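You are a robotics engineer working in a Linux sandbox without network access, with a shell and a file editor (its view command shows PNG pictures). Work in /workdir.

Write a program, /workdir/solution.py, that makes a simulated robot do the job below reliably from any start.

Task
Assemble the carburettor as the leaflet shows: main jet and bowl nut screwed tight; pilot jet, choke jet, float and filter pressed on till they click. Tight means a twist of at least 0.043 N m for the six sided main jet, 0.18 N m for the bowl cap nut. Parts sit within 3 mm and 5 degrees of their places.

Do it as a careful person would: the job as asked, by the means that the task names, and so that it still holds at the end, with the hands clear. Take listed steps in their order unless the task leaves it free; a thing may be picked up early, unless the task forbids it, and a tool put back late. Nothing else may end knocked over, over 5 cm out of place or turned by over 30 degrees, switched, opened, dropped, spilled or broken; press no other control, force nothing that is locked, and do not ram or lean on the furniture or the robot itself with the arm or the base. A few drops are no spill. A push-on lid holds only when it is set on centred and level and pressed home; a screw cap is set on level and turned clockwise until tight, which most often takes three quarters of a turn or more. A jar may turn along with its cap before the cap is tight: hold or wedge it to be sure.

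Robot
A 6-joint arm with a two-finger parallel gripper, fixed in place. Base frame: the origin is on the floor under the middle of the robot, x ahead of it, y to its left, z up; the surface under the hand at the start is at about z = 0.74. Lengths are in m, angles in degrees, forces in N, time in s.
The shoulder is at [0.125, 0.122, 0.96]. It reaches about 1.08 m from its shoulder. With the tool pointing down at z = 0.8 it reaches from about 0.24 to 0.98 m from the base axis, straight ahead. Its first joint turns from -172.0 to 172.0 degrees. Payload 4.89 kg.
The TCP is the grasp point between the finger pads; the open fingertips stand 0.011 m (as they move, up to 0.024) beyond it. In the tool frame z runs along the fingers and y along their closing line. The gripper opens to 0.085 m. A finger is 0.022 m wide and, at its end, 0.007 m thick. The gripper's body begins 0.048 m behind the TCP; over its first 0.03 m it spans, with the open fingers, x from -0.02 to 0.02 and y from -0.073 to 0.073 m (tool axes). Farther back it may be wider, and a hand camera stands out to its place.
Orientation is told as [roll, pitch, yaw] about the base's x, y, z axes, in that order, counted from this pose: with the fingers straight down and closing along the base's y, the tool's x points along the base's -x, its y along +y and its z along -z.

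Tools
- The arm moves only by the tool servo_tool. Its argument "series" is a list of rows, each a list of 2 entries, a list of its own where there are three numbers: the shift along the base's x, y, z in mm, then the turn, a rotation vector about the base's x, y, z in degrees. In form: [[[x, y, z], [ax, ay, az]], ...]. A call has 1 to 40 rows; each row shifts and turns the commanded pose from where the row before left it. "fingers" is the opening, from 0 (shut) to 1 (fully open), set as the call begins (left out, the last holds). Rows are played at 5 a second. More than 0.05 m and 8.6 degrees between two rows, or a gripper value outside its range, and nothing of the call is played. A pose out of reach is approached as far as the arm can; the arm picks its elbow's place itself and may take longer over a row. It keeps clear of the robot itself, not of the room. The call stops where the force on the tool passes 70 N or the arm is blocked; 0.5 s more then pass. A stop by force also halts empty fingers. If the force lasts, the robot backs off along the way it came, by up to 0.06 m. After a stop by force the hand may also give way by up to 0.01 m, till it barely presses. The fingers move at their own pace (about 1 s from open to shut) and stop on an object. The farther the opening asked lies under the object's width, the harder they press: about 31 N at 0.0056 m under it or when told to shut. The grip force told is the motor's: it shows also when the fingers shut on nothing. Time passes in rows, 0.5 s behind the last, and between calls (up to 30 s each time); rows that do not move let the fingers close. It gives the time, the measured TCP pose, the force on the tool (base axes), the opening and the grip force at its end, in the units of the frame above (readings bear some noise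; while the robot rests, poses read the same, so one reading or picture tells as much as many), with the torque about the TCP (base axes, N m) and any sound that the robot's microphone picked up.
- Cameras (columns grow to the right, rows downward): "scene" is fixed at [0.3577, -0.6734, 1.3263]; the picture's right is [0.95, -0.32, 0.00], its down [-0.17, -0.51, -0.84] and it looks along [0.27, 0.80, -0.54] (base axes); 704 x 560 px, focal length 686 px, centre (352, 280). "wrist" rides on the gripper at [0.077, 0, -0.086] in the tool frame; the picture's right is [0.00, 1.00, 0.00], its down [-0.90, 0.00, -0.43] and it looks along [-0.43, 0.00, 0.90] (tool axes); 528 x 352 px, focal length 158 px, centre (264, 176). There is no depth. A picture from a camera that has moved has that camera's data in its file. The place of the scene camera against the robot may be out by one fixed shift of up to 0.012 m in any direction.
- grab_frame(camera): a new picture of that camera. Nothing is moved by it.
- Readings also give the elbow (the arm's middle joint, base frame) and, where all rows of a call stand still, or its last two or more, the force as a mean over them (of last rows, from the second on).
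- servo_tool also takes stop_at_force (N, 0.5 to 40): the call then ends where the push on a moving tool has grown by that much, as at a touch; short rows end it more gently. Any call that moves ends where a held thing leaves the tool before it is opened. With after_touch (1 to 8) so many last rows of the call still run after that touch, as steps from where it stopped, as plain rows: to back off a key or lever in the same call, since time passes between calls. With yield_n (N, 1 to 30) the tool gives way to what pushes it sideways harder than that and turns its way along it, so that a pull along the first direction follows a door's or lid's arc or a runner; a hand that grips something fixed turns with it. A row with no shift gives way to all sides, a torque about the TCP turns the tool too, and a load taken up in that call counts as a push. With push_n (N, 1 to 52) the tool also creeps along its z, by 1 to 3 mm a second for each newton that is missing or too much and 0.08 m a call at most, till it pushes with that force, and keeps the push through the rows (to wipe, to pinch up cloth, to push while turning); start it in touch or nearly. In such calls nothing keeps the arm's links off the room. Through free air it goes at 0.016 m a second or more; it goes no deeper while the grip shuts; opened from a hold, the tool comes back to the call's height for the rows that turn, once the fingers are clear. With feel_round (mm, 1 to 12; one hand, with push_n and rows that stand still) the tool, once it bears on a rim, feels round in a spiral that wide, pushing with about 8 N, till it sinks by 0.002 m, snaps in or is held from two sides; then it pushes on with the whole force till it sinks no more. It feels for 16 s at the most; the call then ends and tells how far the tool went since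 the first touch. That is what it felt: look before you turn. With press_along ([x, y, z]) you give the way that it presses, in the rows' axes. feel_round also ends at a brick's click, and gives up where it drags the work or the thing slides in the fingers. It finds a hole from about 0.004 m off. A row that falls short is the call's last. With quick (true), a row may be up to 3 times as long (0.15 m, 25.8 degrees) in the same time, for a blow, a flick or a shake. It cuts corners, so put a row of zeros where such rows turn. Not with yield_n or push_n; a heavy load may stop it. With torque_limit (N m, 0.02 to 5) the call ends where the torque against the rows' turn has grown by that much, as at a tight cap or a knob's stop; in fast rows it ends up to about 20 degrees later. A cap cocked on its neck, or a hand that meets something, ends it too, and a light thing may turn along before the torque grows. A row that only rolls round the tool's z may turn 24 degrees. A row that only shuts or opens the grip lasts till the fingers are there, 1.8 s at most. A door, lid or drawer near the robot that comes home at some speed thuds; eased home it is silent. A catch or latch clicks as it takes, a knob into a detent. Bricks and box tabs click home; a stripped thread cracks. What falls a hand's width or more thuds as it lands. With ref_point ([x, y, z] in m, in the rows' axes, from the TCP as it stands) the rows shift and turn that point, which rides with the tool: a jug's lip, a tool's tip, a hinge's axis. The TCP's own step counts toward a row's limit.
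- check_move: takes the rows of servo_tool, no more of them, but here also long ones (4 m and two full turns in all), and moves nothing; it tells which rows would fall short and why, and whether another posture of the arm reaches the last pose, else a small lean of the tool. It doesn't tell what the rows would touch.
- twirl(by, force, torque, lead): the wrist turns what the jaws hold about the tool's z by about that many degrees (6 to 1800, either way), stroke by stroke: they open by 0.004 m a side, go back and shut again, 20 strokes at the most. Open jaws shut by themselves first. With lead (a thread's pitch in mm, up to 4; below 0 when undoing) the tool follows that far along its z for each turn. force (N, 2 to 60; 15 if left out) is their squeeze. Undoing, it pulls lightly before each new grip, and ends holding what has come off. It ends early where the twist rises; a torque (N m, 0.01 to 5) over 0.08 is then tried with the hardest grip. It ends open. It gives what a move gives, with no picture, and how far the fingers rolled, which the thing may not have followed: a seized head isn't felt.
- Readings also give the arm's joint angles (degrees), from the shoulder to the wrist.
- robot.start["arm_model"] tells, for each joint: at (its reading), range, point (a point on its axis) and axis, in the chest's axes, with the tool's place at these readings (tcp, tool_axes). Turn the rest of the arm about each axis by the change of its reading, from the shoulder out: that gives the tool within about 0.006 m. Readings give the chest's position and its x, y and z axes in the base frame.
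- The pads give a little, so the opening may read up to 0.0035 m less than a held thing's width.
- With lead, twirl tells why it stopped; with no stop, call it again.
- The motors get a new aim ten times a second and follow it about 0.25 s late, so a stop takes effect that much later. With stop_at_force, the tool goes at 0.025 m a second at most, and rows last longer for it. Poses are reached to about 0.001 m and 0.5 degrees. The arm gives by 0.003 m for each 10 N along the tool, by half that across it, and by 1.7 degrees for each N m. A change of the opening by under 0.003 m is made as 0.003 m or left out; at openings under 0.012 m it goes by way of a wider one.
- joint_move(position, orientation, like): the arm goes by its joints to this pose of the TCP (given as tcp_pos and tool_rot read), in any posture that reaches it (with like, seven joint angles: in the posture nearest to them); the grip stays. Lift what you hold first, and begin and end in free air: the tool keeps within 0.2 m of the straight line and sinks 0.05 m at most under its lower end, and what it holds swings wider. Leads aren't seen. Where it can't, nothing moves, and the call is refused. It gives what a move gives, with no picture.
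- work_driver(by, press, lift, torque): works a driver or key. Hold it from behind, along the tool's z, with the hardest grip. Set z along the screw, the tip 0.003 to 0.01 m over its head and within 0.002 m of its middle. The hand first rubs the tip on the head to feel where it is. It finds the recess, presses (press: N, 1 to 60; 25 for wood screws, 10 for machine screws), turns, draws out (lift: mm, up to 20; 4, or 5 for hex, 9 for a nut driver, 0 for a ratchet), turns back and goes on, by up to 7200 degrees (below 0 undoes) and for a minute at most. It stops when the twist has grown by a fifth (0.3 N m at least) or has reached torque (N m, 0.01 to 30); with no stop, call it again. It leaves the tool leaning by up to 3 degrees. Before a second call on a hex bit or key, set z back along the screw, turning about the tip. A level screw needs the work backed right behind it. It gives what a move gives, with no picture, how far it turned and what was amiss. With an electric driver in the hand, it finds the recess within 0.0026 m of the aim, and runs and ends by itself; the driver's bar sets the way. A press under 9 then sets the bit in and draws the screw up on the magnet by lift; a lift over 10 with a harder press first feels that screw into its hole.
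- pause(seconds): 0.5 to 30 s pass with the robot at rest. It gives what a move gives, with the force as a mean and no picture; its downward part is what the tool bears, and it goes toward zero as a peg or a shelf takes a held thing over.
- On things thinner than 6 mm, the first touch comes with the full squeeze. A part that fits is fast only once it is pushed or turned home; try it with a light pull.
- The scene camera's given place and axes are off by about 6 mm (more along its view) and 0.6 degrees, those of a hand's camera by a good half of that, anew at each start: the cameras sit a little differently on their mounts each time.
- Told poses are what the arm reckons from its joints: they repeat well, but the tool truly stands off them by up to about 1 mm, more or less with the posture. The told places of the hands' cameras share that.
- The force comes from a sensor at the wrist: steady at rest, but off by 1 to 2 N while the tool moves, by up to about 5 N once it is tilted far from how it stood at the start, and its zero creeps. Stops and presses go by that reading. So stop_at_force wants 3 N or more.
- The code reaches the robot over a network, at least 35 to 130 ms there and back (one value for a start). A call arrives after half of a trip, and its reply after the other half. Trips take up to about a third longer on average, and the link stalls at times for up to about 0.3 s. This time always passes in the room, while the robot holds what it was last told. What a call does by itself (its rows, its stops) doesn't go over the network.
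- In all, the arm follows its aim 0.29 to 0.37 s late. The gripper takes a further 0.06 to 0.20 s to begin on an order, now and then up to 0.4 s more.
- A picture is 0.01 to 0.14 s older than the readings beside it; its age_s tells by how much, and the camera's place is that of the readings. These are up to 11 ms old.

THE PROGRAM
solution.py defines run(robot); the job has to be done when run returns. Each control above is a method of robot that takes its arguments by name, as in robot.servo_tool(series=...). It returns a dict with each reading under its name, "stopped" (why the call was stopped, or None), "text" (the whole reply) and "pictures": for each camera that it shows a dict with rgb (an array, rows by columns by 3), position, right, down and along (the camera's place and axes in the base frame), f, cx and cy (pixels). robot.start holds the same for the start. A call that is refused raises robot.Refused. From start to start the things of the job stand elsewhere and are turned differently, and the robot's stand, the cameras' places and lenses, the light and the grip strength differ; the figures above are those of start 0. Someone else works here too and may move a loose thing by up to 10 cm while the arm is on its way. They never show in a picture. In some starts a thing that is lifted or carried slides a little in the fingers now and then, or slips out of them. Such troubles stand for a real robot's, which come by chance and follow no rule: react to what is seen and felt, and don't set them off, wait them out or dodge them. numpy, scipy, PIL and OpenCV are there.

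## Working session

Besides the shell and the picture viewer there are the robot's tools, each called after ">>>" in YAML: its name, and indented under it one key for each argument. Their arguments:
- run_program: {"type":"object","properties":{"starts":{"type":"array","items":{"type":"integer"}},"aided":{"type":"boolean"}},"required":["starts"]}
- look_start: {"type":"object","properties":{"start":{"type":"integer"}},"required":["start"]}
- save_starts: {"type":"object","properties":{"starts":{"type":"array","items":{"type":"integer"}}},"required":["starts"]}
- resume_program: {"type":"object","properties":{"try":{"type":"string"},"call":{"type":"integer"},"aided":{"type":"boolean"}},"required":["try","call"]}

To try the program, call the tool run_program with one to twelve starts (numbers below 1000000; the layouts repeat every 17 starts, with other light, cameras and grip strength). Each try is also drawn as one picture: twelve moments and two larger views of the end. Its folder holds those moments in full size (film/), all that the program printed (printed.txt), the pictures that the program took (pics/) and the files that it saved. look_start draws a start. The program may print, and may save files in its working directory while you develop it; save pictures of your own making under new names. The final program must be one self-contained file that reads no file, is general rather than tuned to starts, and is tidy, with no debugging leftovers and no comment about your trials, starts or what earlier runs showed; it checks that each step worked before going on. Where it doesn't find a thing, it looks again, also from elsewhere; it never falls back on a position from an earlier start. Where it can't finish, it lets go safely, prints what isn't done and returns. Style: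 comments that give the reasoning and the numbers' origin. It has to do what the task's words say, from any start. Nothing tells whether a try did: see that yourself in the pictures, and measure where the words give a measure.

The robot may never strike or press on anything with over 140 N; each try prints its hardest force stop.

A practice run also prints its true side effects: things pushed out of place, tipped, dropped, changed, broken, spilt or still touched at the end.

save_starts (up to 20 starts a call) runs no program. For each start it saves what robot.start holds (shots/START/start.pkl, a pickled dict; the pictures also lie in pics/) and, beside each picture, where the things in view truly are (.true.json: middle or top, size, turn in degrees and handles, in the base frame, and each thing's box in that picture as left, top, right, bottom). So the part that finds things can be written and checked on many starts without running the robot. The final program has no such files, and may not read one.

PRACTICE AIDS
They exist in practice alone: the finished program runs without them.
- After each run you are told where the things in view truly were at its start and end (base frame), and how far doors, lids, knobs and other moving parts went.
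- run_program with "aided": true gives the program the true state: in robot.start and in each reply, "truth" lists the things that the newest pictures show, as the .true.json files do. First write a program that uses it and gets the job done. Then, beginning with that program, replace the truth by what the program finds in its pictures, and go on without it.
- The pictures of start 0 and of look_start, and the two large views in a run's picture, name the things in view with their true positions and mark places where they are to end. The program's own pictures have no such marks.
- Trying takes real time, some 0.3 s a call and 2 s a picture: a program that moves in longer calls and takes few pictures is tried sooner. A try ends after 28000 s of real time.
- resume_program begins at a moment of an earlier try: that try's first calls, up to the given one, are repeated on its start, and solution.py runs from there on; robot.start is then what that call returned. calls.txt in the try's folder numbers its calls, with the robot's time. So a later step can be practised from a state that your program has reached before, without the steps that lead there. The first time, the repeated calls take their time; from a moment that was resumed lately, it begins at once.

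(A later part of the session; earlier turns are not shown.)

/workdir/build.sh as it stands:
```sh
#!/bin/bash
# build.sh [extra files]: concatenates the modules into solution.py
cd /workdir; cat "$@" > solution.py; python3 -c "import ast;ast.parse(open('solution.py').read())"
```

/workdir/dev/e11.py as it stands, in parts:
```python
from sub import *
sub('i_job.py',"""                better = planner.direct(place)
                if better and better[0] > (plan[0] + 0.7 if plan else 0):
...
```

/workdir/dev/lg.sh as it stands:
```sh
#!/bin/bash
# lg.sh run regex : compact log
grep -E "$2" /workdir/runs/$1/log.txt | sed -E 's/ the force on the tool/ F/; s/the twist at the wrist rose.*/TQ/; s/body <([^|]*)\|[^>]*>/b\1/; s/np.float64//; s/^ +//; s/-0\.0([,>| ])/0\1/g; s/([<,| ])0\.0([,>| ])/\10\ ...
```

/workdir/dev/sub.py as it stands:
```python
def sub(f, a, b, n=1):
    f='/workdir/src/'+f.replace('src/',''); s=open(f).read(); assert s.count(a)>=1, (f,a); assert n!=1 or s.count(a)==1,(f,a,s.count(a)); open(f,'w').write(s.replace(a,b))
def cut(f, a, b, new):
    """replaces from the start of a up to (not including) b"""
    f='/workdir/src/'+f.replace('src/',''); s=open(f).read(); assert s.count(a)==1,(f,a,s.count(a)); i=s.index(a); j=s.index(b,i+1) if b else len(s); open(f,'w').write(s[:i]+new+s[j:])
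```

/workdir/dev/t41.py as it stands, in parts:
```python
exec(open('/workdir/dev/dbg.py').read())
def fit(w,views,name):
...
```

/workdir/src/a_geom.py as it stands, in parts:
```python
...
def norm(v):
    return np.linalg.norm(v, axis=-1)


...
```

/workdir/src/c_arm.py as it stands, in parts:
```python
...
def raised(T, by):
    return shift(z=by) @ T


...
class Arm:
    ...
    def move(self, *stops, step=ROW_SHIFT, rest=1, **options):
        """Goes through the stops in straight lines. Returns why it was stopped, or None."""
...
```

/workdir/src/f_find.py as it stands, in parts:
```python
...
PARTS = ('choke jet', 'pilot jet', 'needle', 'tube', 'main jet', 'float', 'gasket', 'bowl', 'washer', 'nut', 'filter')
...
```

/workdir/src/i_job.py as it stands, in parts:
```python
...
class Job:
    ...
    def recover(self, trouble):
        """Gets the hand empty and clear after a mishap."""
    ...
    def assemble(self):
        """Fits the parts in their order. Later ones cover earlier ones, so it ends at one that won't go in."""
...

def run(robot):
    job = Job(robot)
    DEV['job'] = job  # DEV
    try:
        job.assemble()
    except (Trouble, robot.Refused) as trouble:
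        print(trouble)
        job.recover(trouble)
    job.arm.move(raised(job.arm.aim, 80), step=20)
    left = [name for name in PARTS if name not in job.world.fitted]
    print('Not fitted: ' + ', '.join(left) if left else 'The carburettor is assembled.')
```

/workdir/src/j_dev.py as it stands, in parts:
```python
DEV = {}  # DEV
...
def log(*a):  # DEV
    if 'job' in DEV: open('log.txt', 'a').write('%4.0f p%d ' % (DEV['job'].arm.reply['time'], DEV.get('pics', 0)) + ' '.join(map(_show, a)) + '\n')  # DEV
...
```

```bash
cd /workdir; for r in 047_start2 047_start7; do echo $r; dev/lg.sh $r 'DROP|GIVEN|feel|inspect|free|push' 150  ; done; dev/lg.sh 047_start7 '.' 150 | sed -n '/DROP main/,/GIVEN UP main/p' | head -40
```

```text
047_start2
95 p20 DROP choke jet -20.2,-12.7,143.7 -> -78.6,-9.2,8.4 180
106 p21 feel choke jet -4.11 None
260 p32 feel choke jet 1.43  F
263 p32 push 18 0.03 1
300 p37 DROP pilot jet -19.2,13.4,142.1 -> -128.6,0.9,3.4 90
312 p38 feel pilot jet -3.91 None
424 p49 feel pilot jet 1.27  F
427 p49 push 18 0.37 1
456 p54 DROP needle 16.0,-0.9,128.8 -> None None
466 p55 feel needle -3.91 None
650 p70 feel needle -0.00  F
680 p75 DROP tube -0.9,0.5,162.2 -> 18.8,111.5,3.4 87
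691 p76 feel tube -4.61 None
804 p87 feel tube 0.14  F
841 p92 DROP main jet 1.1,-0.4,136.6 -> -0.6,0.5,128.4 0
851 p93 feel main jet 2.49  F
973 p93 feel main jet 0.09  F
1008 p98 DROP float 6.7,0.6,126.0 -> 6.4,1.5,98.4 6
1015 p101 inspect float 0.39 <-0.5,1.6,0.9|1.8,0.2,-1.0> 2.30 TRUE 0.2,1.5,0.9 tilt 6 TRUE -1.0,1.1,0 tilt 6
1045 p104 push 18 -1.22 0
1047 p104 push 26 -2.32 0
1048 p104 push 34 -2.72 0
1130 p109 push 18 0.13 0
1132 p109 push 26 -0.37 1
1178 p114 DROP gasket 0.5,-0.3,123.6 -> -0.6,0.5,80.4 0
1184 p117 inspect gasket 0.50 <0.3,0.3,0.5|0.3,0,-0.1> 0.88 TRUE -0.6,0.5,-0.4 tilt 0 TRUE -0.3,0.2,-0.9 tilt 0
1214 p122 DROP bowl 0.1,0.6,170.7 -> -0.6,0.5,96.4 0
1221 p125 inspect bowl 0.57 <0.5,-0.3,-0.1|0,0.1,0.1> 0.63 TRUE -0.6,0.5,-0.7 tilt 0 TRUE -0.9,0.1,-0.6 tilt 0
1260 p130 DROP washer -1.0,1.1,184.4 -> -0.6,-0.5,113.4 0
1267 p133 inspect washer 0.79 <0.1,0,-0.4|0.7,0.4,0> 0.58 TRUE -0.6,-0.5,-0.1 tilt 0 TRUE -0.7,-0.5,0.3 tilt 0
1297 p138 DROP nut 0.1,0.5,168.9 -> -0.6,0.5,128.4 0
1306 p139 feel nut 2.99  F
1438 p139 feel nut 0.09  F
1475 p144 DROP filter 27.2,-51.5,116.7 -> 97.8,-186.8,10.4 90
1489 p145 feel filter -4.71 None
1610 p158 push 18 -0.73 1
047_start7
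99 p20 DROP choke jet -20.9,-12.3,117.7 -> -21.2,-13.0,95.4 0
112 p21 feel choke jet 0.97  F
115 p21 push 18 -0.63 1
156 p26 DROP pilot jet -21.3,14.6,121.1 -> -108.2,-12.6,3.4 90
167 p27 feel pilot jet -3.73 None
287 p38 feel pilot jet 0.75  F
290 p38 push 18 -0.45 1
383 p51 DROP needle 16.0,0.2,136.2 -> None None
394 p52 feel needle -0.43  F
423 p57 DROP tube -0.2,-0.1,168.0 -> -0.2,-0.1,108.4 0
436 p58 feel tube -0.53  F
514 p67 DROP main jet 0,1.5,139.5 -> 1.8,-0.1,128.4 90
525 p68 feel main jet 0.17  F
655 p68 feel main jet -3.93 None
977 p146 GIVEN UP main jet
1014 p151 DROP float -3.7,-4.3,144.9 -> -0.2,-4.1,118.4 66
1022 p154   free 0.16 0.17 <2.3,-1.2,8.5|2.7,-1.3,0.7>
1022 p154 inspect float 0.16 <-1.0,0.2,5.1|0.4,-1.3,0.4> 5.83 TRUE -6.4,-4.1,20.9 tilt 66 TRUE -6.5,-5.4,15.8 tilt 66
1562 p206 GIVEN UP float
1609 p211 DROP gasket 0.3,0.1,134.6 -> -0.1,1.9,82.4 4
1616 p214 inspect gasket 0.45 <1.4,0,2.7|-0.3,2.0,-0.1> 4.11 TRUE -0.2,1.9,1.6 tilt 4 TRUE -0.1,0.5,-1.0 tilt 4
1816 p247 GIVEN UP gasket
1848 p252 DROP bowl -0.3,-0.2,182.5 -> -0.2,-0.1,96.4 0
1855 p255 inspect bowl 0.58 <-0.1,0,0.7|0.5,0.2,0.1> 1.06 TRUE -0.2,-0.1,-0.7 tilt 0 TRUE -0.3,-0.1,-1.4 tilt 0
1885 p260 DROP washer -0.8,0.9,178.3 -> -0.2,-0.1,113.4 0
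1892 p263 inspect washer 0.74 <0.1,-0.3,-0.1|1.3,-4.2,0> 1.11 TRUE -0.2,-0.1,-0.1 tilt 0 TRUE -0.2,0.2,0 tilt 0
1920 p268 DROP nut -0.4,0,157.1 -> -0.2,-0.1,128.4 0
1932 p269 feel nut 2.67  F
2051 p269 feel nut -0.33  F
2156 p278 DROP filter 25.1,-51.1,108.2 -> 25.6,-50.2,100.4 0
2168 p279 feel filter 0.47  F
2171 p279 push 18 -0.23 0
2173 p279 push 26 -0.93 1
514 p67 DROP main jet 0,1.5,139.5 -> 1.8,-0.1,128.4 90
514 p67 TROUBLE main jet dropped
514 p68 SLIP main jet <0,1.5,139.5|0.3,0.5,-60.2> TRUE 1.8,-1.5,-17.5 tilt 90
525 p68 feel main jet 0.17  F
566 p68 twirl main jet 0.1,-1.2,3.4 480.00 None
610 p68 twirl main jet 0.1,-1.8,3.5 480.00 None
640 p68 twirl main jet 0.9,-2.6,4.0 320.00 the grip shut on nothing
642 p68 twirl main jet 0.9,-2.6,4.0 0.00 the jaws are shut, and hold nothing
644 p68 twirl main jet 0.9,-2.6,4.0 0.00 the jaws are shut, and hold nothing
646 p68 TROUBLE main jet it does not come tight
655 p68 feel main jet -3.93 None
655 p68 TROUBLE main jet it is not felt in its place
708 p82   see main jet [0.24, 0.19, 0.17, 0.17]
722 p83 LAG <-1.7,-1.6,-0.9|0.3,0.2,0> -0.4,-0.3,-0.5 False
774 p100   see main jet [0.34, 0.33, 0.32, 0.3]
774 p100 plan main jet <782.2,-473.5,740.6|0,0,-6.6> None
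774 p100 detour <711.6,-410.1,740.6|0,0,-120.0>
786 p101 last look main jet 0.34 TRUE -20.2,369.5,81.1 tilt 90
790 p101 at part <-0.3,-0.1,-13.9|-0.2,-0.1,0>  F
790 p101 TROUBLE main jet the fingers met something above it
801 p103   see main jet [0.3, 0.29, 0.28, 0.24]
817 p107   see main jet [0.3, 0.3, 0.27, 0.27]
837 p111   see main jet [0.34, 0.34, 0.32, 0.32]
848 p113   see main jet [0.23, 0.2, 0.19, 0.19]
859 p115   see main jet [0.21, 0.19, 0.17, 0.17]
896 p125   see main jet [0.25, 0.21, 0.2, 0.18]
957 p142   see main jet [0.17, 0.17, 0.17, 0.16]
966 p144   see main jet []
971 p146   see main jet [0.2, 0.19, 0.17, 0.17]
971 p146 TROUBLE main jet it was not found on the bench
977 p146 GIVEN UP main jet
```

```bash
cd /workdir && python3 - <<'EOF'
import sys; sys.path.insert(0,'/workdir/dev')
from sub import *
cut('i_job.py','def run(robot):',None,'''def run(robot):
    job = Job(robot)
    DEV['job'] = job  # DEV
    try:
        job.assemble()
    except (Trouble, robot.Refused) as trouble:
        print(trouble)
        with suppress(Trouble, robot.Refused):
            job.recover(trouble)
    with suppress(Trouble, robot.Refused):
        job.arm.move(raised(job.arm.aim, 80), step=20)
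    left = [name for name in PARTS if name not in job.world.fitted]
    print('Not fitted: ' + ', '.join(left) if left else 'The carburettor is assembled.')
''')
EOF
./build.sh src/[a-j]_*.py
```

```text
(no output)
```

>>> run_program:
  starts: [100,101,102,103,104,105,106,107,108,109,110,111]
  aided: true

```text
start 100: the program ran to its end; ended at 981 s after 380 calls; force stops 0; side effects: none; picture: runs/048_start100/film.png
truly, at the start (base frame, m): emulsion tube middle [0.508, -0.019, 0.756], turned 170.0 degrees; bowl gasket middle [0.527, -0.16, 0.755], turned -83.0 degrees; drilled float bowl middle [0.623, -0.116, 0.756], turned -62.0 degrees; fibre washer middle [0.54, 0.116, 0.758], turned -90.0 degrees; pilot jet middle [0.523, 0.041, 0.744], turned -90.0 degrees; choke jet middle [0.414, -0.022, 0.745], turned 158.0 degrees; six sided main jet middle [0.477, -0.035, 0.744], turned 174.0 degrees; twin float middle [0.659, 0.133, 0.749], turned 148.0 degrees; bowl cap nut middle [0.51, -0.339, 0.751], turned -72.0 degrees; fuel filter middle [0.706, -0.037, 0.751], turned 102.0 degrees; ribbed board middle [0.527, -0.16, 0.747], turned -83.0 degrees; jet block middle [0.515, 0.161, 0.748], turned -90.0 degrees; peg block middle [0.64, -0.26, 0.748], turned -90.0 degrees; carburettor leaflet middle [0.852, 0.061, 0.873], turned -89.0 degrees; ten amp fuse middle [0.553, -0.39, 0.759], turned -90.0 degrees; fifteen amp fuse middle [0.607, -0.39, 0.759], turned -90.0 degrees
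truly, at the end (base frame, m): bowl gasket middle [0.6, 0.01, 0.821], turned -90.0 degrees; drilled float bowl middle [0.6, 0.01, 0.837], turned -90.0 degrees; bowl cap nut middle [0.6, 0.01, 0.866], turned -29.0 degrees; fuel filter middle [0.626, -0.04, 0.84], turned -61.0 degrees; ribbed board middle [0.527, -0.16, 0.747], turned -83.0 degrees; carburettor leaflet middle [0.852, 0.061, 0.873], turned -89.0 degrees; peg block middle [0.64, -0.26, 0.748], turned -90.0 degrees; jet block middle [0.515, 0.161, 0.748], turned -90.0 degrees; fifteen amp fuse middle [0.607, -0.39, 0.759], turned -90.0 degrees; ten amp fuse middle [0.553, -0.39, 0.759], turned -90.0 degrees; twenty amp fuse middle [0.607, -0.42, 0.759], turned -90.0 degrees; thirty amp fuse middle [0.553, -0.42, 0.759], turned -90.0 degrees; slotted block middle [0.58, -0.435, 0.748], turned -90.0 degrees; fifteen amp fuse middle [0.607, -0.45, 0.759], turned -90.0 degrees
The carburettor is assembled.

start 101: the program ran to its end; ended at 1152 s after 480 calls; force stops 0; side effects: none; picture: runs/048_start101/film.png
truly, at the start (base frame, m): float needle middle [0.624, 0.286, 0.748], turned -100.0 degrees; emulsion tube middle [0.638, -0.005, 0.756], turned -116.0 degrees; bowl gasket middle [0.608, -0.194, 0.755], turned -94.0 degrees; drilled float bowl middle [0.755, -0.205, 0.756], turned 157.0 degrees; fibre washer middle [0.685, 0.112, 0.758], turned -83.0 degrees; pilot jet middle [0.805, 0.009, 0.744], turned 2.0 degrees; choke jet middle [0.75, 0.244, 0.745], turned -8.0 degrees; six sided main jet middle [0.757, 0.162, 0.744], turned 79.0 degrees; twin float middle [0.581, 0.028, 0.749], turned 76.0 degrees; bowl cap nut middle [0.575, -0.08, 0.751], turned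 65.0 degrees; fuel filter middle [0.651, -0.301, 0.751], turned 62.0 degrees; ribbed board middle [0.608, -0.194, 0.747], turned -94.0 degrees; ten amp fuse middle [0.653, -0.44, 0.759], turned -90.0 degrees; thirty amp fuse middle [0.653, -0.47, 0.759], turned -90.0 degrees; peg block middle [0.74, -0.31, 0.748], turned -90.0 degrees
truly, at the end (base frame, m): bowl gasket middle [0.7, -0.039, 0.821], turned -90.0 degrees; drilled float bowl middle [0.7, -0.039, 0.837], turned -90.0 degrees; bowl cap nut middle [0.7, -0.04, 0.866], turned 166.0 degrees; fuel filter middle [0.726, -0.09, 0.84], turned -60.0 degrees; ribbed board middle [0.608, -0.194, 0.747], turned -94.0 degrees; carburettor leaflet middle [0.966, -0.077, 0.873], turned -90.0 degrees; peg block middle [0.74, -0.31, 0.748], turned -90.0 degrees; jet block middle [0.655, 0.154, 0.748], turned -83.0 degrees; fifteen amp fuse middle [0.707, -0.44, 0.759], turned -90.0 degrees; ten amp fuse middle [0.653, -0.44, 0.759], turned -90.0 degrees; twenty amp fuse middle [0.707, -0.47, 0.759], turned -90.0 degrees; thirty amp fuse middle [0.653, -0.47, 0.759], turned -90.0 degrees; slotted block middle [0.68, -0.485, 0.748], turned -90.0 degrees; fifteen amp fuse middle [0.707, -0.5, 0.759], turned -90.0 degrees; ten amp fuse middle [0.653, -0.5, 0.759], turned -90.0 degrees
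nut: it slipped out of the fingers
The carburettor is assembled.

start 102: the program ran to its end; ended at 1002 s after 417 calls; force stops 0; side effects: none; picture: runs/048_start102/film.png
truly, at the start (base frame, m): emulsion tube middle [0.758, -0.099, 0.756], turned -44.0 degrees; bowl gasket middle [0.638, -0.254, 0.755], turned -113.0 degrees; drilled float bowl middle [0.547, -0.055, 0.756], turned 2.0 degrees; fibre washer middle [0.637, 0.098, 0.758], turned -92.0 degrees; pilot jet middle [0.654, -0.159, 0.744], turned -40.0 degrees; choke jet middle [0.608, -0.018, 0.745], turned -142.0 degrees; six sided main jet middle [0.716, 0.134, 0.744], turned -11.0 degrees; twin float middle [0.74, 0.241, 0.749], turned 53.0 degrees; bowl cap nut middle [0.725, -0.173, 0.751], turned -139.0 degrees; fuel filter middle [0.623, -0.069, 0.751], turned -137.0 degrees; ribbed board middle [0.638, -0.254, 0.747], turned -113.0 degrees; peg block middle [0.74, -0.31, 0.748], turned -90.0 degrees; ten amp fuse middle [0.653, -0.44, 0.759], turned -90.0 degrees; fifteen amp fuse middle [0.707, -0.44, 0.759], turned -90.0 degrees; thirty amp fuse middle [0.653, -0.47, 0.759], turned -90.0 degrees
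truly, at the end (base frame, m): bowl gasket middle [0.7, -0.04, 0.821], turned -90.0 degrees; drilled float bowl middle [0.7, -0.04, 0.837], turned -90.0 degrees; bowl cap nut middle [0.7, -0.04, 0.866], turned -151.0 degrees; fuel filter middle [0.726, -0.09, 0.84], turned -45.0 degrees; carburettor leaflet middle [0.904, 0.051, 0.873], turned -91.0 degrees; ribbed board middle [0.638, -0.254, 0.747], turned -113.0 degrees; peg block middle [0.74, -0.31, 0.748], turned -90.0 degrees; jet block middle [0.614, 0.144, 0.748], turned -92.0 degrees; fifteen amp fuse middle [0.707, -0.44, 0.759], turned -90.0 degrees; ten amp fuse middle [0.653, -0.44, 0.759], turned -90.0 degrees; twenty amp fuse middle [0.707, -0.47, 0.759], turned -90.0 degrees; thirty amp fuse middle [0.653, -0.47, 0.759], turned -90.0 degrees; slotted block middle [0.68, -0.485, 0.748], turned -90.0 degrees; fifteen amp fuse middle [0.707, -0.5, 0.759], turned -90.0 degrees; ten amp fuse middle [0.653, -0.5, 0.759], turned -90.0 degrees
bowl: it slipped out of the fingers
The carburettor is assembled.

start 103: the program ran to its end; ended at 1294 s after 514 calls; force stops 0; side effects: none; picture: runs/048_start103/film.png
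truly, at the start (base frame, m): emulsion tube middle [0.833, 0.175, 0.756], turned 50.0 degrees; bowl gasket middle [0.668, -0.132, 0.755], turned -79.0 degrees; drilled float bowl middle [0.767, -0.065, 0.756], turned -55.0 degrees; fibre washer middle [0.653, 0.259, 0.758], turned -73.0 degrees; pilot jet middle [0.824, 0.082, 0.744], turned 16.0 degrees; choke jet middle [0.637, 0.052, 0.745], turned 177.0 degrees; six sided main jet middle [0.831, 0.002, 0.744], turned 63.0 degrees; twin float middle [0.537, 0.122, 0.749], turned 82.0 degrees; bowl cap nut middle [0.564, -0.031, 0.751], turned 45.0 degrees; fuel filter middle [0.555, -0.199, 0.751], turned -131.0 degrees; ten amp fuse middle [0.653, -0.4, 0.759], turned -90.0 degrees; thirty amp fuse middle [0.653, -0.37, 0.759], turned -90.0 degrees; ten amp fuse middle [0.653, -0.34, 0.759], turned -90.0 degrees; slotted block middle [0.68, -0.385, 0.748], turned -90.0 degrees; fifteen amp fuse middle [0.707, -0.4, 0.759], turned -90.0 degrees; twenty amp fuse middle [0.707, -0.37, 0.759], turned -90.0 degrees
truly, at the end (base frame, m): bowl gasket middle [0.7, 0.06, 0.821], turned -90.0 degrees; drilled float bowl middle [0.7, 0.06, 0.837], turned -90.0 degrees; fibre washer middle [0.7, 0.06, 0.854], turned -88.0 degrees; bowl cap nut middle [0.7, 0.06, 0.866], turned 44.0 degrees; fuel filter middle [0.726, 0.01, 0.84], turned -103.0 degrees; ribbed board middle [0.668, -0.132, 0.747], turned -79.0 degrees; peg block middle [0.74, -0.21, 0.748], turned -90.0 degrees; carburettor leaflet middle [0.967, 0.148, 0.873], turned -92.0 degrees; jet block middle [0.616, 0.295, 0.748], turned -73.0 degrees; fifteen amp fuse middle [0.707, -0.34, 0.759], turned -90.0 degrees; ten amp fuse middle [0.653, -0.34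, 0.759], turned -90.0 degrees; twenty amp fuse middle [0.707, -0.37, 0.759], turned -90.0 degrees; thirty amp fuse middle [0.653, -0.37, 0.759], turned -90.0 degrees; slotted block middle [0.68, -0.385, 0.748], turned -90.0 degrees; fifteen amp fuse middle [0.707, -0.4, 0.759], turned -90.0 degrees; ten amp fuse middle [0.653, -0.4, 0.759], turned -90.0 degrees
needle: it slipped out of the fingers
needle: it slipped out of the fingers
The carburettor is assembled.

start 104: the program ran to its end; ended at 1061 s after 437 calls; force stops 0; side effects: none; picture: runs/048_start104/film.png
truly, at the start (base frame, m): emulsion tube middle [0.799, 0.244, 0.756], turned 70.0 degrees; bowl gasket middle [0.736, -0.092, 0.755], turned -104.0 degrees; drilled float bowl middle [0.572, -0.117, 0.756], turned -155.0 degrees; fibre washer middle [0.677, 0.214, 0.758], turned -99.0 degrees; pilot jet middle [0.855, 0.047, 0.744], turned 98.0 degrees; choke jet middle [0.662, 0.147, 0.745], turned -87.0 degrees; six sided main jet middle [0.658, -0.031, 0.744], turned -72.0 degrees; twin float middle [0.772, 0.373, 0.749], turned 65.0 degrees; bowl cap nut middle [0.646, 0.102, 0.751], turned 28.0 degrees; fuel filter middle [0.834, -0.054, 0.751], turned 135.0 degrees; jet block middle [0.659, 0.262, 0.748], turned -99.0 degrees
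truly, at the end (base frame, m): bowl gasket middle [0.75, 0.06, 0.821], turned -90.0 degrees; drilled float bowl middle [0.75, 0.06, 0.837], turned -90.0 degrees; bowl cap nut middle [0.75, 0.06, 0.866], turned 45.0 degrees; fuel filter middle [0.776, 0.01, 0.84], turned -75.0 degrees; ribbed board middle [0.736, -0.092, 0.747], turned -104.0 degrees; carburettor leaflet middle [1.021, 0.082, 0.873], turned -76.0 degrees; peg block middle [0.79, -0.21, 0.748], turned -90.0 degrees; jet block middle [0.659, 0.262, 0.748], turned -99.0 degrees; fifteen amp fuse middle [0.757, -0.34, 0.759], turned -90.0 degrees; slotted block middle [0.73, -0.385, 0.748], turned -90.0 degrees
pilot jet: it slipped out of the fingers
float: it slipped out of the fingers
float: it slipped out of the fingers
The carburettor is assembled.

start 105: the program ran to its end; ended at 459 s after 229 calls; force stops 0; side effects: none; picture: runs/048_start105/film.png
truly, at the start (base frame, m): emulsion tube middle [0.789, -0.114, 0.756], turned -12.0 degrees; bowl gasket middle [0.55, -0.119, 0.755], turned -101.0 degrees; drilled float bowl middle [0.758, -0.212, 0.756], turned -109.0 degrees; fibre washer middle [0.66, 0.069, 0.758], turned -95.0 degrees; pilot jet middle [0.778, 0.138, 0.744], turned 49.0 degrees; choke jet middle [0.753, 0.062, 0.745], turned 164.0 degrees; six sided main jet middle [0.81, -0.067, 0.744], turned 180.0 degrees; twin float middle [0.533, 0.072, 0.749], turned 100.0 degrees; bowl cap nut middle [0.595, -0.33, 0.751], turned 46.0 degrees; fuel filter middle [0.639, -0.298, 0.751], turned 171.0 degrees; ribbed board middle [0.55, -0.119, 0.747], turned -101.0 degrees; peg block middle [0.687, -0.312, 0.748], turned -110.0 degrees; ten amp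 fuse middle [0.653, -0.44, 0.759], turned -90.0 degrees; thirty amp fuse middle [0.653, -0.47, 0.759], turned -90.0 degrees
truly, at the end (base frame, m): emulsion tube middle [0.7, -0.04, 0.849], turned -11.0 degrees; bowl gasket middle [0.55, -0.119, 0.755], turned -101.0 degrees; drilled float bowl middle [0.758, -0.212, 0.756], turned -109.0 degrees; fibre washer middle [0.66, 0.069, 0.758], turned -95.0 degrees; pilot jet middle [0.679, -0.027, 0.835], turned 171.0 degrees; choke jet middle [0.679, -0.053, 0.835], turned 164.0 degrees; six sided main jet middle [0.81, -0.067, 0.744], turned -180.0 degrees; twin float middle [0.533, 0.072, 0.749], turned 100.0 degrees; bowl cap nut middle [0.595, -0.33, 0.751], turned 46.0 degrees; fuel filter middle [0.639, -0.298, 0.751], turned 171.0 degrees; carburettor leaflet middle [0.947, -0.122, 0.873], turned -91.0 degrees
main jet: there is no free way for the hand
main jet: there is no free way for the hand
main jet: there is no free way for the hand
main jet: there is no free way for the hand
main jet: there is no free way for the hand
main jet: there is no free way for the hand
main jet: there is no free way for the hand
main jet: there is no free way for the hand
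main jet: there is no free way for the hand
main jet: there is no free way for the hand
main jet: there is no free way for the hand
main jet: there is no free way for the hand
Not fitted: main jet, float, gasket, bowl, washer, nut, filter

start 106: the program ran to its end; ended at 938 s after 396 calls; force stops 0; side effects: none; picture: runs/048_start106/film.png
truly, at the start (base frame, m): emulsion tube middle [0.471, 0.149, 0.756], turned -100.0 degrees; bowl gasket middle [0.557, -0.122, 0.755], turned -62.0 degrees; drilled float bowl middle [0.664, -0.09, 0.756], turned 77.0 degrees; fibre washer middle [0.642, 0.173, 0.758], turned -91.0 degrees; pilot jet middle [0.755, 0.311, 0.744], turned -99.0 degrees; choke jet middle [0.555, 0.1, 0.745], turned 41.0 degrees; six sided main jet middle [0.603, 0.319, 0.744], turned -116.0 degrees; twin float middle [0.717, 0.211, 0.749], turned -35.0 degrees; bowl cap nut middle [0.834, -0.171, 0.751], turned 145.0 degrees; fuel filter middle [0.523, -0.191, 0.751], turned 0.0 degrees; ribbed board middle [0.557, -0.122, 0.747], turned -62.0 degrees; peg block middle [0.69, -0.21, 0.748], turned -90.0 degrees; ten amp fuse middle [0.603, -0.34, 0.759], turned -90.0 degrees
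truly, at the end (base frame, m): bowl gasket middle [0.65, 0.06, 0.821], turned -90.0 degrees; drilled float bowl middle [0.65, 0.06, 0.837], turned 90.0 degrees; bowl cap nut middle [0.65, 0.06, 0.866], turned 165.0 degrees; fuel filter middle [0.676, 0.01, 0.84], turned -59.0 degrees; ribbed board middle [0.557, -0.122, 0.747], turned -62.0 degrees; carburettor leaflet middle [0.922, 0.114, 0.873], turned -92.0 degrees; peg block middle [0.69, -0.21, 0.748], turned -90.0 degrees; jet block middle [0.618, 0.219, 0.748], turned -91.0 degrees; fifteen amp fuse middle [0.657, -0.34, 0.759], turned -90.0 degrees; ten amp fuse middle [0.603, -0.34, 0.759], turned -90.0 degrees; twenty amp fuse middle [0.657, -0.37, 0.759], turned -90.0 degrees; thirty amp fuse middle [0.603, -0.37, 0.759], turned -90.0 degrees; slotted block middle [0.63, -0.385, 0.748], turned -90.0 degrees; fifteen amp fuse middle [0.657, -0.4, 0.759], turned -90.0 degrees
The carburettor is assembled.

start 107: the program ran to its end; ended at 991 s after 417 calls; force stops 0; side effects: none; picture: runs/048_start107/film.png
truly, at the start (base frame, m): emulsion tube middle [0.729, 0.017, 0.756], turned 70.0 degrees; bowl gasket middle [0.541, -0.14, 0.755], turned -99.0 degrees; drilled float bowl middle [0.73, -0.211, 0.756], turned 101.0 degrees; fibre washer middle [0.608, 0.15, 0.758], turned -84.0 degrees; pilot jet middle [0.496, 0.044, 0.744], turned 86.0 degrees; choke jet middle [0.527, 0.017, 0.745], turned -107.0 degrees; six sided main jet middle [0.571, 0.269, 0.744], turned -148.0 degrees; twin float middle [0.753, 0.197, 0.749], turned -84.0 degrees; bowl cap nut middle [0.5, -0.279, 0.751], turned 23.0 degrees; fuel filter middle [0.621, -0.299, 0.751], turned 125.0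 degrees; jet block middle [0.578, 0.192, 0.748], turned -84.0 degrees
truly, at the end (base frame, m): bowl gasket middle [0.65, -0.04, 0.821], turned -90.0 degrees; drilled float bowl middle [0.65, -0.04, 0.837], turned 90.0 degrees; fibre washer middle [0.65, -0.04, 0.854], turned -100.0 degrees; bowl cap nut middle [0.65, -0.04, 0.866], turned 29.0 degrees; fuel filter middle [0.676, -0.09, 0.84], turned -105.0 degrees; ribbed board middle [0.541, -0.14, 0.747], turned -99.0 degrees; carburettor leaflet middle [0.919, 0.006, 0.873], turned -87.0 degrees; peg block middle [0.673, -0.342, 0.748], turned -86.0 degrees; jet block middle [0.578, 0.192, 0.748], turned -84.0 degrees; fifteen amp fuse middle [0.657, -0.44, 0.759], turned -90.0 degrees; slotted block middle [0.63, -0.485, 0.748], turned -90.0 degrees
main jet: it is not felt in its place
The carburettor is assembled.

start 108: the program ran to its end; ended at 953 s after 384 calls; force stops 0; side effects: none; picture: runs/048_start108/film.png
truly, at the start (base frame, m): emulsion tube middle [0.603, 0.069, 0.756], turned -5.0 degrees; bowl gasket middle [0.659, -0.329, 0.755], turned -99.0 degrees; drilled float bowl middle [0.598, -0.136, 0.756], turned -129.0 degrees; fibre washer middle [0.746, 0.048, 0.758], turned -93.0 degrees; pilot jet middle [0.844, -0.181, 0.744], turned -98.0 degrees; choke jet middle [0.695, -0.045, 0.745], turned -145.0 degrees; six sided main jet middle [0.68, -0.006, 0.744], turned -102.0 degrees; twin float middle [0.841, 0.01, 0.749], turned -139.0 degrees; bowl cap nut middle [0.6, -0.405, 0.751], turned -43.0 degrees; fuel filter middle [0.82, -0.504, 0.751], turned 171.0 degrees
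truly, at the end (base frame, m): bowl gasket middle [0.75, -0.14, 0.821], turned -89.0 degrees; drilled float bowl middle [0.75, -0.14, 0.837], turned -89.0 degrees; fibre washer middle [0.75, -0.139, 0.854], turned -122.0 degrees; bowl cap nut middle [0.75, -0.14, 0.866], turned -47.0 degrees; fuel filter middle [0.776, -0.19, 0.84], turned -146.0 degrees; ribbed board middle [0.659, -0.329, 0.747], turned -99.0 degrees; carburettor leaflet middle [1.016, -0.159, 0.873], turned -87.0 degrees; peg block middle [0.79, -0.41, 0.748], turned -90.0 degrees; jet block middle [0.723, 0.094, 0.748], turned -93.0 degrees; fifteen amp fuse middle [0.757, -0.54, 0.759], turned -90.0 degrees; ten amp fuse middle [0.703, -0.54, 0.759], turned -90.0 degrees; twenty amp fuse middle [0.757, -0.57, 0.759], turned -90.0 degrees; thirty amp fuse middle [0.703, -0.57, 0.759], turned -90.0 degrees; slotted block middle [0.73, -0.585, 0.748], turned -90.0 degrees; fifteen amp fuse middle [0.757, -0.6, 0.759], turned -90.0 degrees; ten amp fuse middle [0.703, -0.6, 0.759], turned -90.0 degrees
The carburettor is assembled.

start 109: the program ran to its end; ended at 1139 s after 446 calls; force stops 0; side effects: none; picture: runs/048_start109/film.png
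truly, at the start (base frame, m): emulsion tube middle [0.612, 0.034, 0.756], turned -22.0 degrees; bowl gasket middle [0.621, -0.232, 0.755], turned -109.0 degrees; drilled float bowl middle [0.764, -0.23, 0.756], turned 2.0 degrees; fibre washer middle [0.764, 0.066, 0.758], turned -64.0 degrees; choke jet middle [0.601, -0.012, 0.745], turned -141.0 degrees; twin float middle [0.637, -0.136, 0.749], turned 45.0 degrees; bowl cap nut middle [0.59, -0.364, 0.751], turned -26.0 degrees; fuel filter middle [0.832, -0.099, 0.751], turned 141.0 degrees; jet block middle [0.722, 0.096, 0.748], turned -64.0 degrees
truly, at the end (base frame, m): bowl gasket middle [0.75, -0.09, 0.821], turned -90.0 degrees; drilled float bowl middle [0.75, -0.089, 0.837], turned 90.0 degrees; bowl cap nut middle [0.75, -0.09, 0.866], turned -34.0 degrees; fuel filter middle [0.776, -0.14, 0.84], turned -91.0 degrees; ribbed board middle [0.621, -0.232, 0.747], turned -109.0 degrees; carburettor leaflet middle [0.983, -0.014, 0.873], turned -91.0 degrees; peg block middle [0.79, -0.36, 0.748], turned -90.0 degrees; jet block middle [0.722, 0.096, 0.748], turned -64.0 degrees; fifteen amp fuse middle [0.757, -0.49, 0.759], turned -90.0 degrees; ten amp fuse middle [0.703, -0.49, 0.759], turned -90.0 degrees; twenty amp fuse middle [0.757, -0.52, 0.759], turned -90.0 degrees; thirty amp fuse middle [0.703, -0.52, 0.759], turned -90.0 degrees; slotted block middle [0.73, -0.535, 0.748], turned -90.0 degrees
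tube: it slipped out of the fingers
The carburettor is assembled.

start 110: the program ran to its end; ended at 670 s after 344 calls; force stops 0; side effects: none; picture: runs/048_start110/film.png
truly, at the start (base frame, m): emulsion tube middle [0.702, 0.057, 0.756], turned -37.0 degrees; bowl gasket middle [0.647, -0.185, 0.755], turned -100.0 degrees; drilled float bowl middle [0.773, -0.303, 0.756], turned 99.0 degrees; fibre washer middle [0.547, 0.07, 0.758], turned -75.0 degrees; pilot jet middle [0.681, 0.211, 0.744], turned 85.0 degrees; choke jet middle [0.522, -0.158, 0.745], turned 151.0 degrees; six sided main jet middle [0.704, -0.043, 0.744], turned 67.0 degrees; twin float middle [0.627, 0.119, 0.749], turned 88.0 degrees; bowl cap nut middle [0.579, -0.306, 0.751], turned 130.0 degrees; fuel filter middle [0.412, -0.123, 0.751], turned 15.0 degrees; jet block middle [0.512, 0.108, 0.748], turned -75.0 degrees
truly, at the end (base frame, m): bowl gasket middle [0.647, -0.185, 0.755], turned -100.0 degrees; drilled float bowl middle [0.773, -0.303, 0.756], turned 99.0 degrees; bowl cap nut middle [0.579, -0.306, 0.751], turned 130.0 degrees; fuel filter middle [0.412, -0.123, 0.751], turned 15.0 degrees; ten amp fuse middle [0.553, -0.44, 0.759], turned -90.0 degrees; thirty amp fuse middle [0.553, -0.47, 0.759], turned -90.0 degrees; fifteen amp fuse middle [0.607, -0.44, 0.759], turned -90.0 degrees; ten amp fuse middle [0.553, -0.5, 0.759], turned -90.0 degrees; twenty amp fuse middle [0.607, -0.47, 0.759], turned -90.0 degrees; slotted block middle [0.58, -0.485, 0.748], turned -90.0 degrees; fifteen amp fuse middle [0.607, -0.5, 0.759], turned -90.0 degrees; five amp fuse middle [0.607, -0.53, 0.759], turned -90.0 degrees; peg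 block middle [0.64, -0.31, 0.748], turned -90.0 degrees; ribbed board middle [0.647, -0.185, 0.747], turned -100.0 degrees; fuse cover middle [0.47, -0.72, 0.75], turned -90.0 degrees; fuse panel leaflet middle [0.839, -0.72, 0.873], turned -90.0 degrees
main jet: it slipped out of the fingers
main jet: it is not felt in its place
main jet: it was not found on the bench
main jet: it was not found on the bench
Not fitted: main jet, float, gasket, bowl, washer, nut, filter

start 111: the program ran to its end; ended at 974 s after 389 calls; force stops 0; side effects: none; picture: runs/048_start111/film.png
truly, at the start (base frame, m): float needle middle [0.671, 0.303, 0.748], turned -144.0 degrees; emulsion tube middle [0.52, -0.043, 0.756], turned 52.0 degrees; bowl gasket middle [0.606, -0.153, 0.755], turned -76.0 degrees; drilled float bowl middle [0.765, -0.163, 0.756], turned 115.0 degrees; fibre washer middle [0.606, 0.037, 0.758], turned -121.0 degrees; pilot jet middle [0.604, 0.209, 0.744], turned -66.0 degrees; choke jet middle [0.699, -0.188, 0.745], turned 61.0 degrees; six sided main jet middle [0.753, 0.293, 0.744], turned 84.0 degrees; twin float middle [0.604, 0.273, 0.749], turned 106.0 degrees; bowl cap nut middle [0.535, -0.135, 0.751], turned -116.0 degrees; fuel filter middle [0.69, -0.247, 0.751], turned -152.0 degrees; jet block middle [0.608, 0.089, 0.748], turned -121.0 degrees; ribbed board middle [0.606, -0.153, 0.747], turned -76.0 degrees; carburettor leaflet middle [0.98, 0.016, 0.873], turned -101.0 degrees
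truly, at the end (base frame, m): bowl gasket middle [0.7, -0.04, 0.821], turned -90.0 degrees; drilled float bowl middle [0.7, -0.04, 0.837], turned 90.0 degrees; fibre washer middle [0.7, -0.04, 0.854], turned -123.0 degrees; bowl cap nut middle [0.7, -0.04, 0.866], turned -88.0 degrees; fuel filter middle [0.726, -0.09, 0.84], turned -60.0 degrees; ribbed board middle [0.606, -0.153, 0.747], turned -76.0 degrees; peg block middle [0.74, -0.31, 0.748], turned -90.0 degrees; carburettor leaflet middle [0.98, 0.016, 0.873], turned -101.0 degrees; jet block middle [0.608, 0.089, 0.748], turned -121.0 degrees; fifteen amp fuse middle [0.707, -0.44, 0.759], turned -90.0 degrees; ten amp fuse middle [0.653, -0.44, 0.759], turned -90.0 degrees; twenty amp fuse middle [0.707, -0.47, 0.759], turned -90.0 degrees; thirty amp fuse middle [0.653, -0.47, 0.759], turned -90.0 degrees; slotted block middle [0.68, -0.485, 0.748], turned -90.0 degrees; fifteen amp fuse middle [0.707, -0.5, 0.759], turned -90.0 degrees; ten amp fuse middle [0.653, -0.5, 0.759], turned -90.0 degrees
choke jet: it slipped out of the fingers
The carburettor is assembled.
```

```bash
cd /workdir; dev/lg.sh 048_start105 'main jet|detour|LAG' 150 | head -8; echo; dev/lg.sh 048_start110 '.' 150 | sed -n '/done tube/,$p' | head -22; echo;  dev/lg.sh 048_start107 '.' 150 | sed -n '/done tube/,/done main/p' | head -30
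```

```text
94 p23 survey {'body': [701.0, -40.0], 'leaflet': [950.0, -125.0], 'other leaflet': [942.0, -722.0], 'fuse block': [681.0, -488.0], 'jet block': [640.
109 p25 LAG <1.2,-0.8,-1.8|0,-0.3,-0.3> -0.5,0.3,0.1 False
363 p53   see main jet [0.51, 0.46, 0.46, 0.46]
363 p53 plan main jet <804.6,-67.4,744.6|-126.4,-1.9,-126.4> None
363 p53 detour <766.8,99.9,744.6|0,-90.0,0>
381 p54 last look main jet 0.49 TRUE -0.9,0.2,-0.6 tilt 90
392 p54 grip main jet 10.40 29.50
393 p55 TROUBLE main jet there is no free way for the hand

336 p51 done tube
346 p53   see main jet [0.71, 0.53, 0.5, 0.42]
346 p53 plan main jet <705.9,-35.6,744.0|53.7,-77.9,53.7> None
346 p53 detour <546.4,-179.3,744.0|0,-90.0,0>
377 p54 last look main jet 0.66 TRUE 0.3,-1.5,0 tilt 90
383 p54 felt -0.27
383 p54 at part <0,0.2,0.4|0,-0.3,-0.2>  F
385 p54 grip main jet 10.50 43.70
386 p55 lifted TRUE 0.8,-1.1,0.5 tilt 90
396 p55 laid main jet -0.27
407 p57   see main jet [0.69, 0.54, 0.54, 0.53]
407 p57 plan main jet <545.9,-179.4,744.0|-0.5,-90.0,-0.5> ((3.2), 0)
415 p58 last look main jet 0.58 TRUE 0.4,-0.7,0 tilt 90
421 p58 felt 0.14
421 p58 at part <0.5,0,0.3|-0.1,0,0.3>  F
422 p58 grip main jet 10.50 43.40
424 p59 lifted TRUE 0.2,-0.6,0.3 tilt 90
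429 p59 TROUBLE main jet it slipped out of the fingers
429 p60 SLIP main jet <-0.7,0.5,138.7|0,-0.3,-29.9> TRUE -2.7,-19.6,-56.6 tilt 90
439 p60 feel main jet -4.36 None
439 p60 TROUBLE main jet it is not felt in its place
529 p88 TROUBLE main jet it was not found on the bench

311 p40 done tube
320 p42   see main jet [0.7, 0.52, 0.47, 0.43]
320 p42 plan main jet <565.6,264.9,744.9|-109.0,-31.5,-109.0> None
320 p42 detour <696.0,139.9,744.9|0,-90.0,0>
333 p43 last look main jet 0.64 TRUE 0.1,0.7,-0.9 tilt 90
339 p43 felt -0.72
339 p43 at part <0,0.2,0.3|0,0.2,0>  F
341 p43 grip main jet 7.90 36.40
342 p44 lifted TRUE -0.2,-0.1,-0.2 tilt 89
356 p44 laid main jet 0.88
367 p46   see main jet [0.72, 0.52, 0.5, 0.49]
367 p46 plan main jet <697.3,139.4,744.9|-0.8,-90.0,-0.8> ((3.1), 0)
373 p47 last look main jet 0.70 TRUE 0,0.5,-0.9 tilt 90
379 p47 felt -0.51
379 p47 at part <0.3,0.1,0.5|0,-0.3,-0.1>  F
381 p47 grip main jet 10.40 37.00
382 p48 lifted TRUE 0,0.5,0.6 tilt 90
390 p49 hover main jet b0.3,-0.1,-0.1 hand <1.4,0,-0.1|0,-1.2,0> 0.28 0.28 TRUE 4.1,-1.3,1.8 tilt 5
391 p49 aimed <-0.4,-0.4,7.7|0.2,0,0.1>
393 p49 offer main jet 0.00 0 <0.1,0.3,3.5|0.2,0,0.1> 1.1,-4.2,1.4 None
404 p49 feel main jet -4.48 None
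404 p49 TROUBLE main jet it is not felt in its place
429 p55   see main jet [0.71, 0.53, 0.53, 0.51]
429 p55 plan main jet <753.6,40.9,744.9|-66.3,-71.2,-66.3> ((3.1), 1)
436 p56 last look main jet 0.68 TRUE -0.2,0.8,-0.9 tilt 90
444 p56 felt -0.61
444 p56 at part <-0.4,0,0.3|0.2,0.1,-0.1>  F
445 p56 grip main jet 10.40 36.50
446 p57 lifted TRUE -0.1,0.2,0.6 tilt 90
455 p58 hover main jet b-0.1,0.1,-0.1 hand <0.4,0,1.4|0,-3.5,0> 0.44 0.54 TRUE 0.2,0.3,0 tilt 1
```

```bash
cd /workdir && grep -H SLIP runs/0{32,37,42,48}_*/log.txt | sed -E 's/runs\/0//; s/\/log.txt: */ /; s/\|[^>]*>//' | cut -c1-110; python3 - <<'EOF'
import glob,re,numpy as np,collections
n=collections.Counter()
for f in sorted(glob.glob('/workdir/runs/0[34][2378]_*/log.txt')):
    for l in open(f):
        m=re.search(r'p(\d+) hover (.*) body .* hand <(.*)\|(.*)> (\S+) (\S+) TRUE (\S+) tilt (\d+)',l)
        if m:
            e=np.array(list(map(float,m[7].split(',')))); n[m[2]]+=1
            t=int(m[8]); t=min(t,180-t)
            if np.linalg.norm(e)>2.2 or t>6: print(f.split('/')[3],m[1],m[2],'seen',m[3],m[4],m[5],m[6],'true',m[7],t)
print(n)
EOF
```

```text
37_start19 284 p35 SLIP tube <38.8,146.9,92.7 TRUE -23.1,45.0,-105.5 tilt 87
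37_start19 314 p42 SLIP tube <32.1,189.1,146.9 TRUE -32.8,3.0,-145.1 tilt 87
37_start19 673 p70 SLIP bowl <-177.7,-178.3,22.7 TRUE 2.1,2.2,-23.0 tilt 0
37_start25 747 p72 SLIP washer <-12.9,26.7,149.5 TRUE -9.9,52.5,-150.2 tilt 0
37_start25 876 p82 SLIP washer <-51.9,110.5,102.4 TRUE -107.5,48.9,-95.1 tilt 153
37_start28 1048 p93 SLIP bowl <60.1,-160.5,97.5 TRUE 13.8,2.5,-66.2 tilt 1
37_start28 1745 p160 SLIP bowl <60.1,-160.1,91.4 TRUE -8.2,7.2,-60.1 tilt 0
37_start32 800 p73 SLIP bowl <-39.5,-160.2,97.6 TRUE 87.6,32.9,-64.6 tilt 178
37_start32 848 p80 SLIP bowl <9.0,-140.8,96.2 TRUE 9.2,2.4,-64.2 tilt 180
37_start32 991 p92 SLIP bowl <-0.4,-0.9,130.4 TRUE 0.1,-0.4,4.5 tilt 171
42_start19 241 p33 SLIP needle <79.1,225.8,20.4 TRUE 0.0,-0.2,-20.8 tilt 0
42_start19 276 p40 SLIP needle <75.5,213.8,59.1 TRUE 2.6,5.8,-64.5 tilt 90
42_start28 107 p20 SLIP choke jet <-19.9,-12.7,145.3 TRUE 119.0,135.9,-150.2 tilt 80
48_start101 916 p107 SLIP nut <-125.3,-39.8,139.0 TRUE 1.9,-30.9,-140.4 tilt 90
48_start102 644 p60 SLIP bowl <-154.3,-14.9,22.1 TRUE 7.9,-0.5,-22.4 tilt 0
48_start103 338 p38 SLIP needle <96.5,119.6,55.6 TRUE 2.0,6.6,-61.0 tilt 90
48_start103 438 p49 SLIP needle <61.1,145.3,62.4 TRUE -6.6,-47.5,-64.1 tilt 90
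48_start104 166 p25 SLIP pilot jet <89.1,-0.6,145.0 TRUE 34.4,-79.8,-143.4 tilt 90
48_start104 530 p52 SLIP float <12.5,129.9,130.9 TRUE 17.3,159.1,-117.9 tilt 90
48_start104 630 p65 SLIP float <59.4,259.8,65.0 TRUE -8.1,45.1,-66.0 tilt 0
48_start109 363 p43 SLIP tube <-24.3,21.7,124.1 TRUE -35.0,30.3,-124.6 tilt 0
48_start110 429 p60 SLIP main jet <-0.7,0.5,138.7 TRUE -2.7,-19.6,-56.6 tilt 90
48_start111 106 p20 SLIP choke jet <-9.8,-56.3,98.4 TRUE -12.8,-18.9,-100.8 tilt 90
032_start0 94 nut seen 1.1,0.0,2.0 -0.0,0.3,0.0 0.48 0.65 true -0.1,0.3,-3.9 0
032_start0 108 filter seen -2.3,-0.0,2.6 -0.0,-0.5,-0.0 0.61 0.71 true -0.0,-0.2,-3.5 0
032_start1 83 nut seen -0.3,-0.0,1.8 -0.0,-0.5,-0.0 0.61 0.69 true -0.0,-0.6,-2.4 1
037_start23 71 nut seen 0.4,-0.0,-0.3 -0.0,0.0,-0.0 0.75 0.77 true -0.5,1.0,-1.9 1
037_start28 45 float seen 1.2,0.0,1.8 0.0,-0.3,0.0 0.33 0.42 true 0.3,0.2,-3.2 2
037_start29 71 nut seen 0.1,0.0,-0.5 0.0,-1.5,0.0 0.63 0.68 true 1.2,1.0,-1.6 1
037_start32 91 bowl seen -1.4,0.0,-1.5 0.0,-0.2,-0.0 0.08 0.09 true -0.7,-1.0,8.4 15
042_start32 61 float seen 0.6,0.0,3.3 0.0,-0.2,0.0 0.29 0.52 true -0.2,-0.8,-2.2 4
048_start101 28 choke jet seen 1.3,-0.0,-0.3 -0.0,-2.4,-0.0 0.57 0.64 true -0.9,1.4,-1.6 3
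048_start102 34 needle seen 0.0,-0.0,-0.0 0.0,-0.0,0.0 None None true 0.1,-0.7,-2.7 0
048_start107 49 main jet seen 1.4,0.0,-0.1 0.0,-1.2,0.0 0.28 0.28 true 4.1,-1.3,1.8 5
048_start108 57 bowl seen 0.3,-0.0,3.2 0.0,0.2,0.0 0.16 0.29 true 0.4,-0.1,-5.6 1
048_start109 59 main jet seen -0.6,-0.0,-0.1 0.0,-1.9,-0.0 0.42 0.58 true -0.9,1.1,-1.7 12
Counter({'pilot jet': 42, 'choke jet': 41, 'tube': 38, 'float': 38, 'needle': 37, 'main jet': 33, 'gasket': 33, 'bowl': 29, 'nut': 29, 'washer': 28, 'filter': 27})
```

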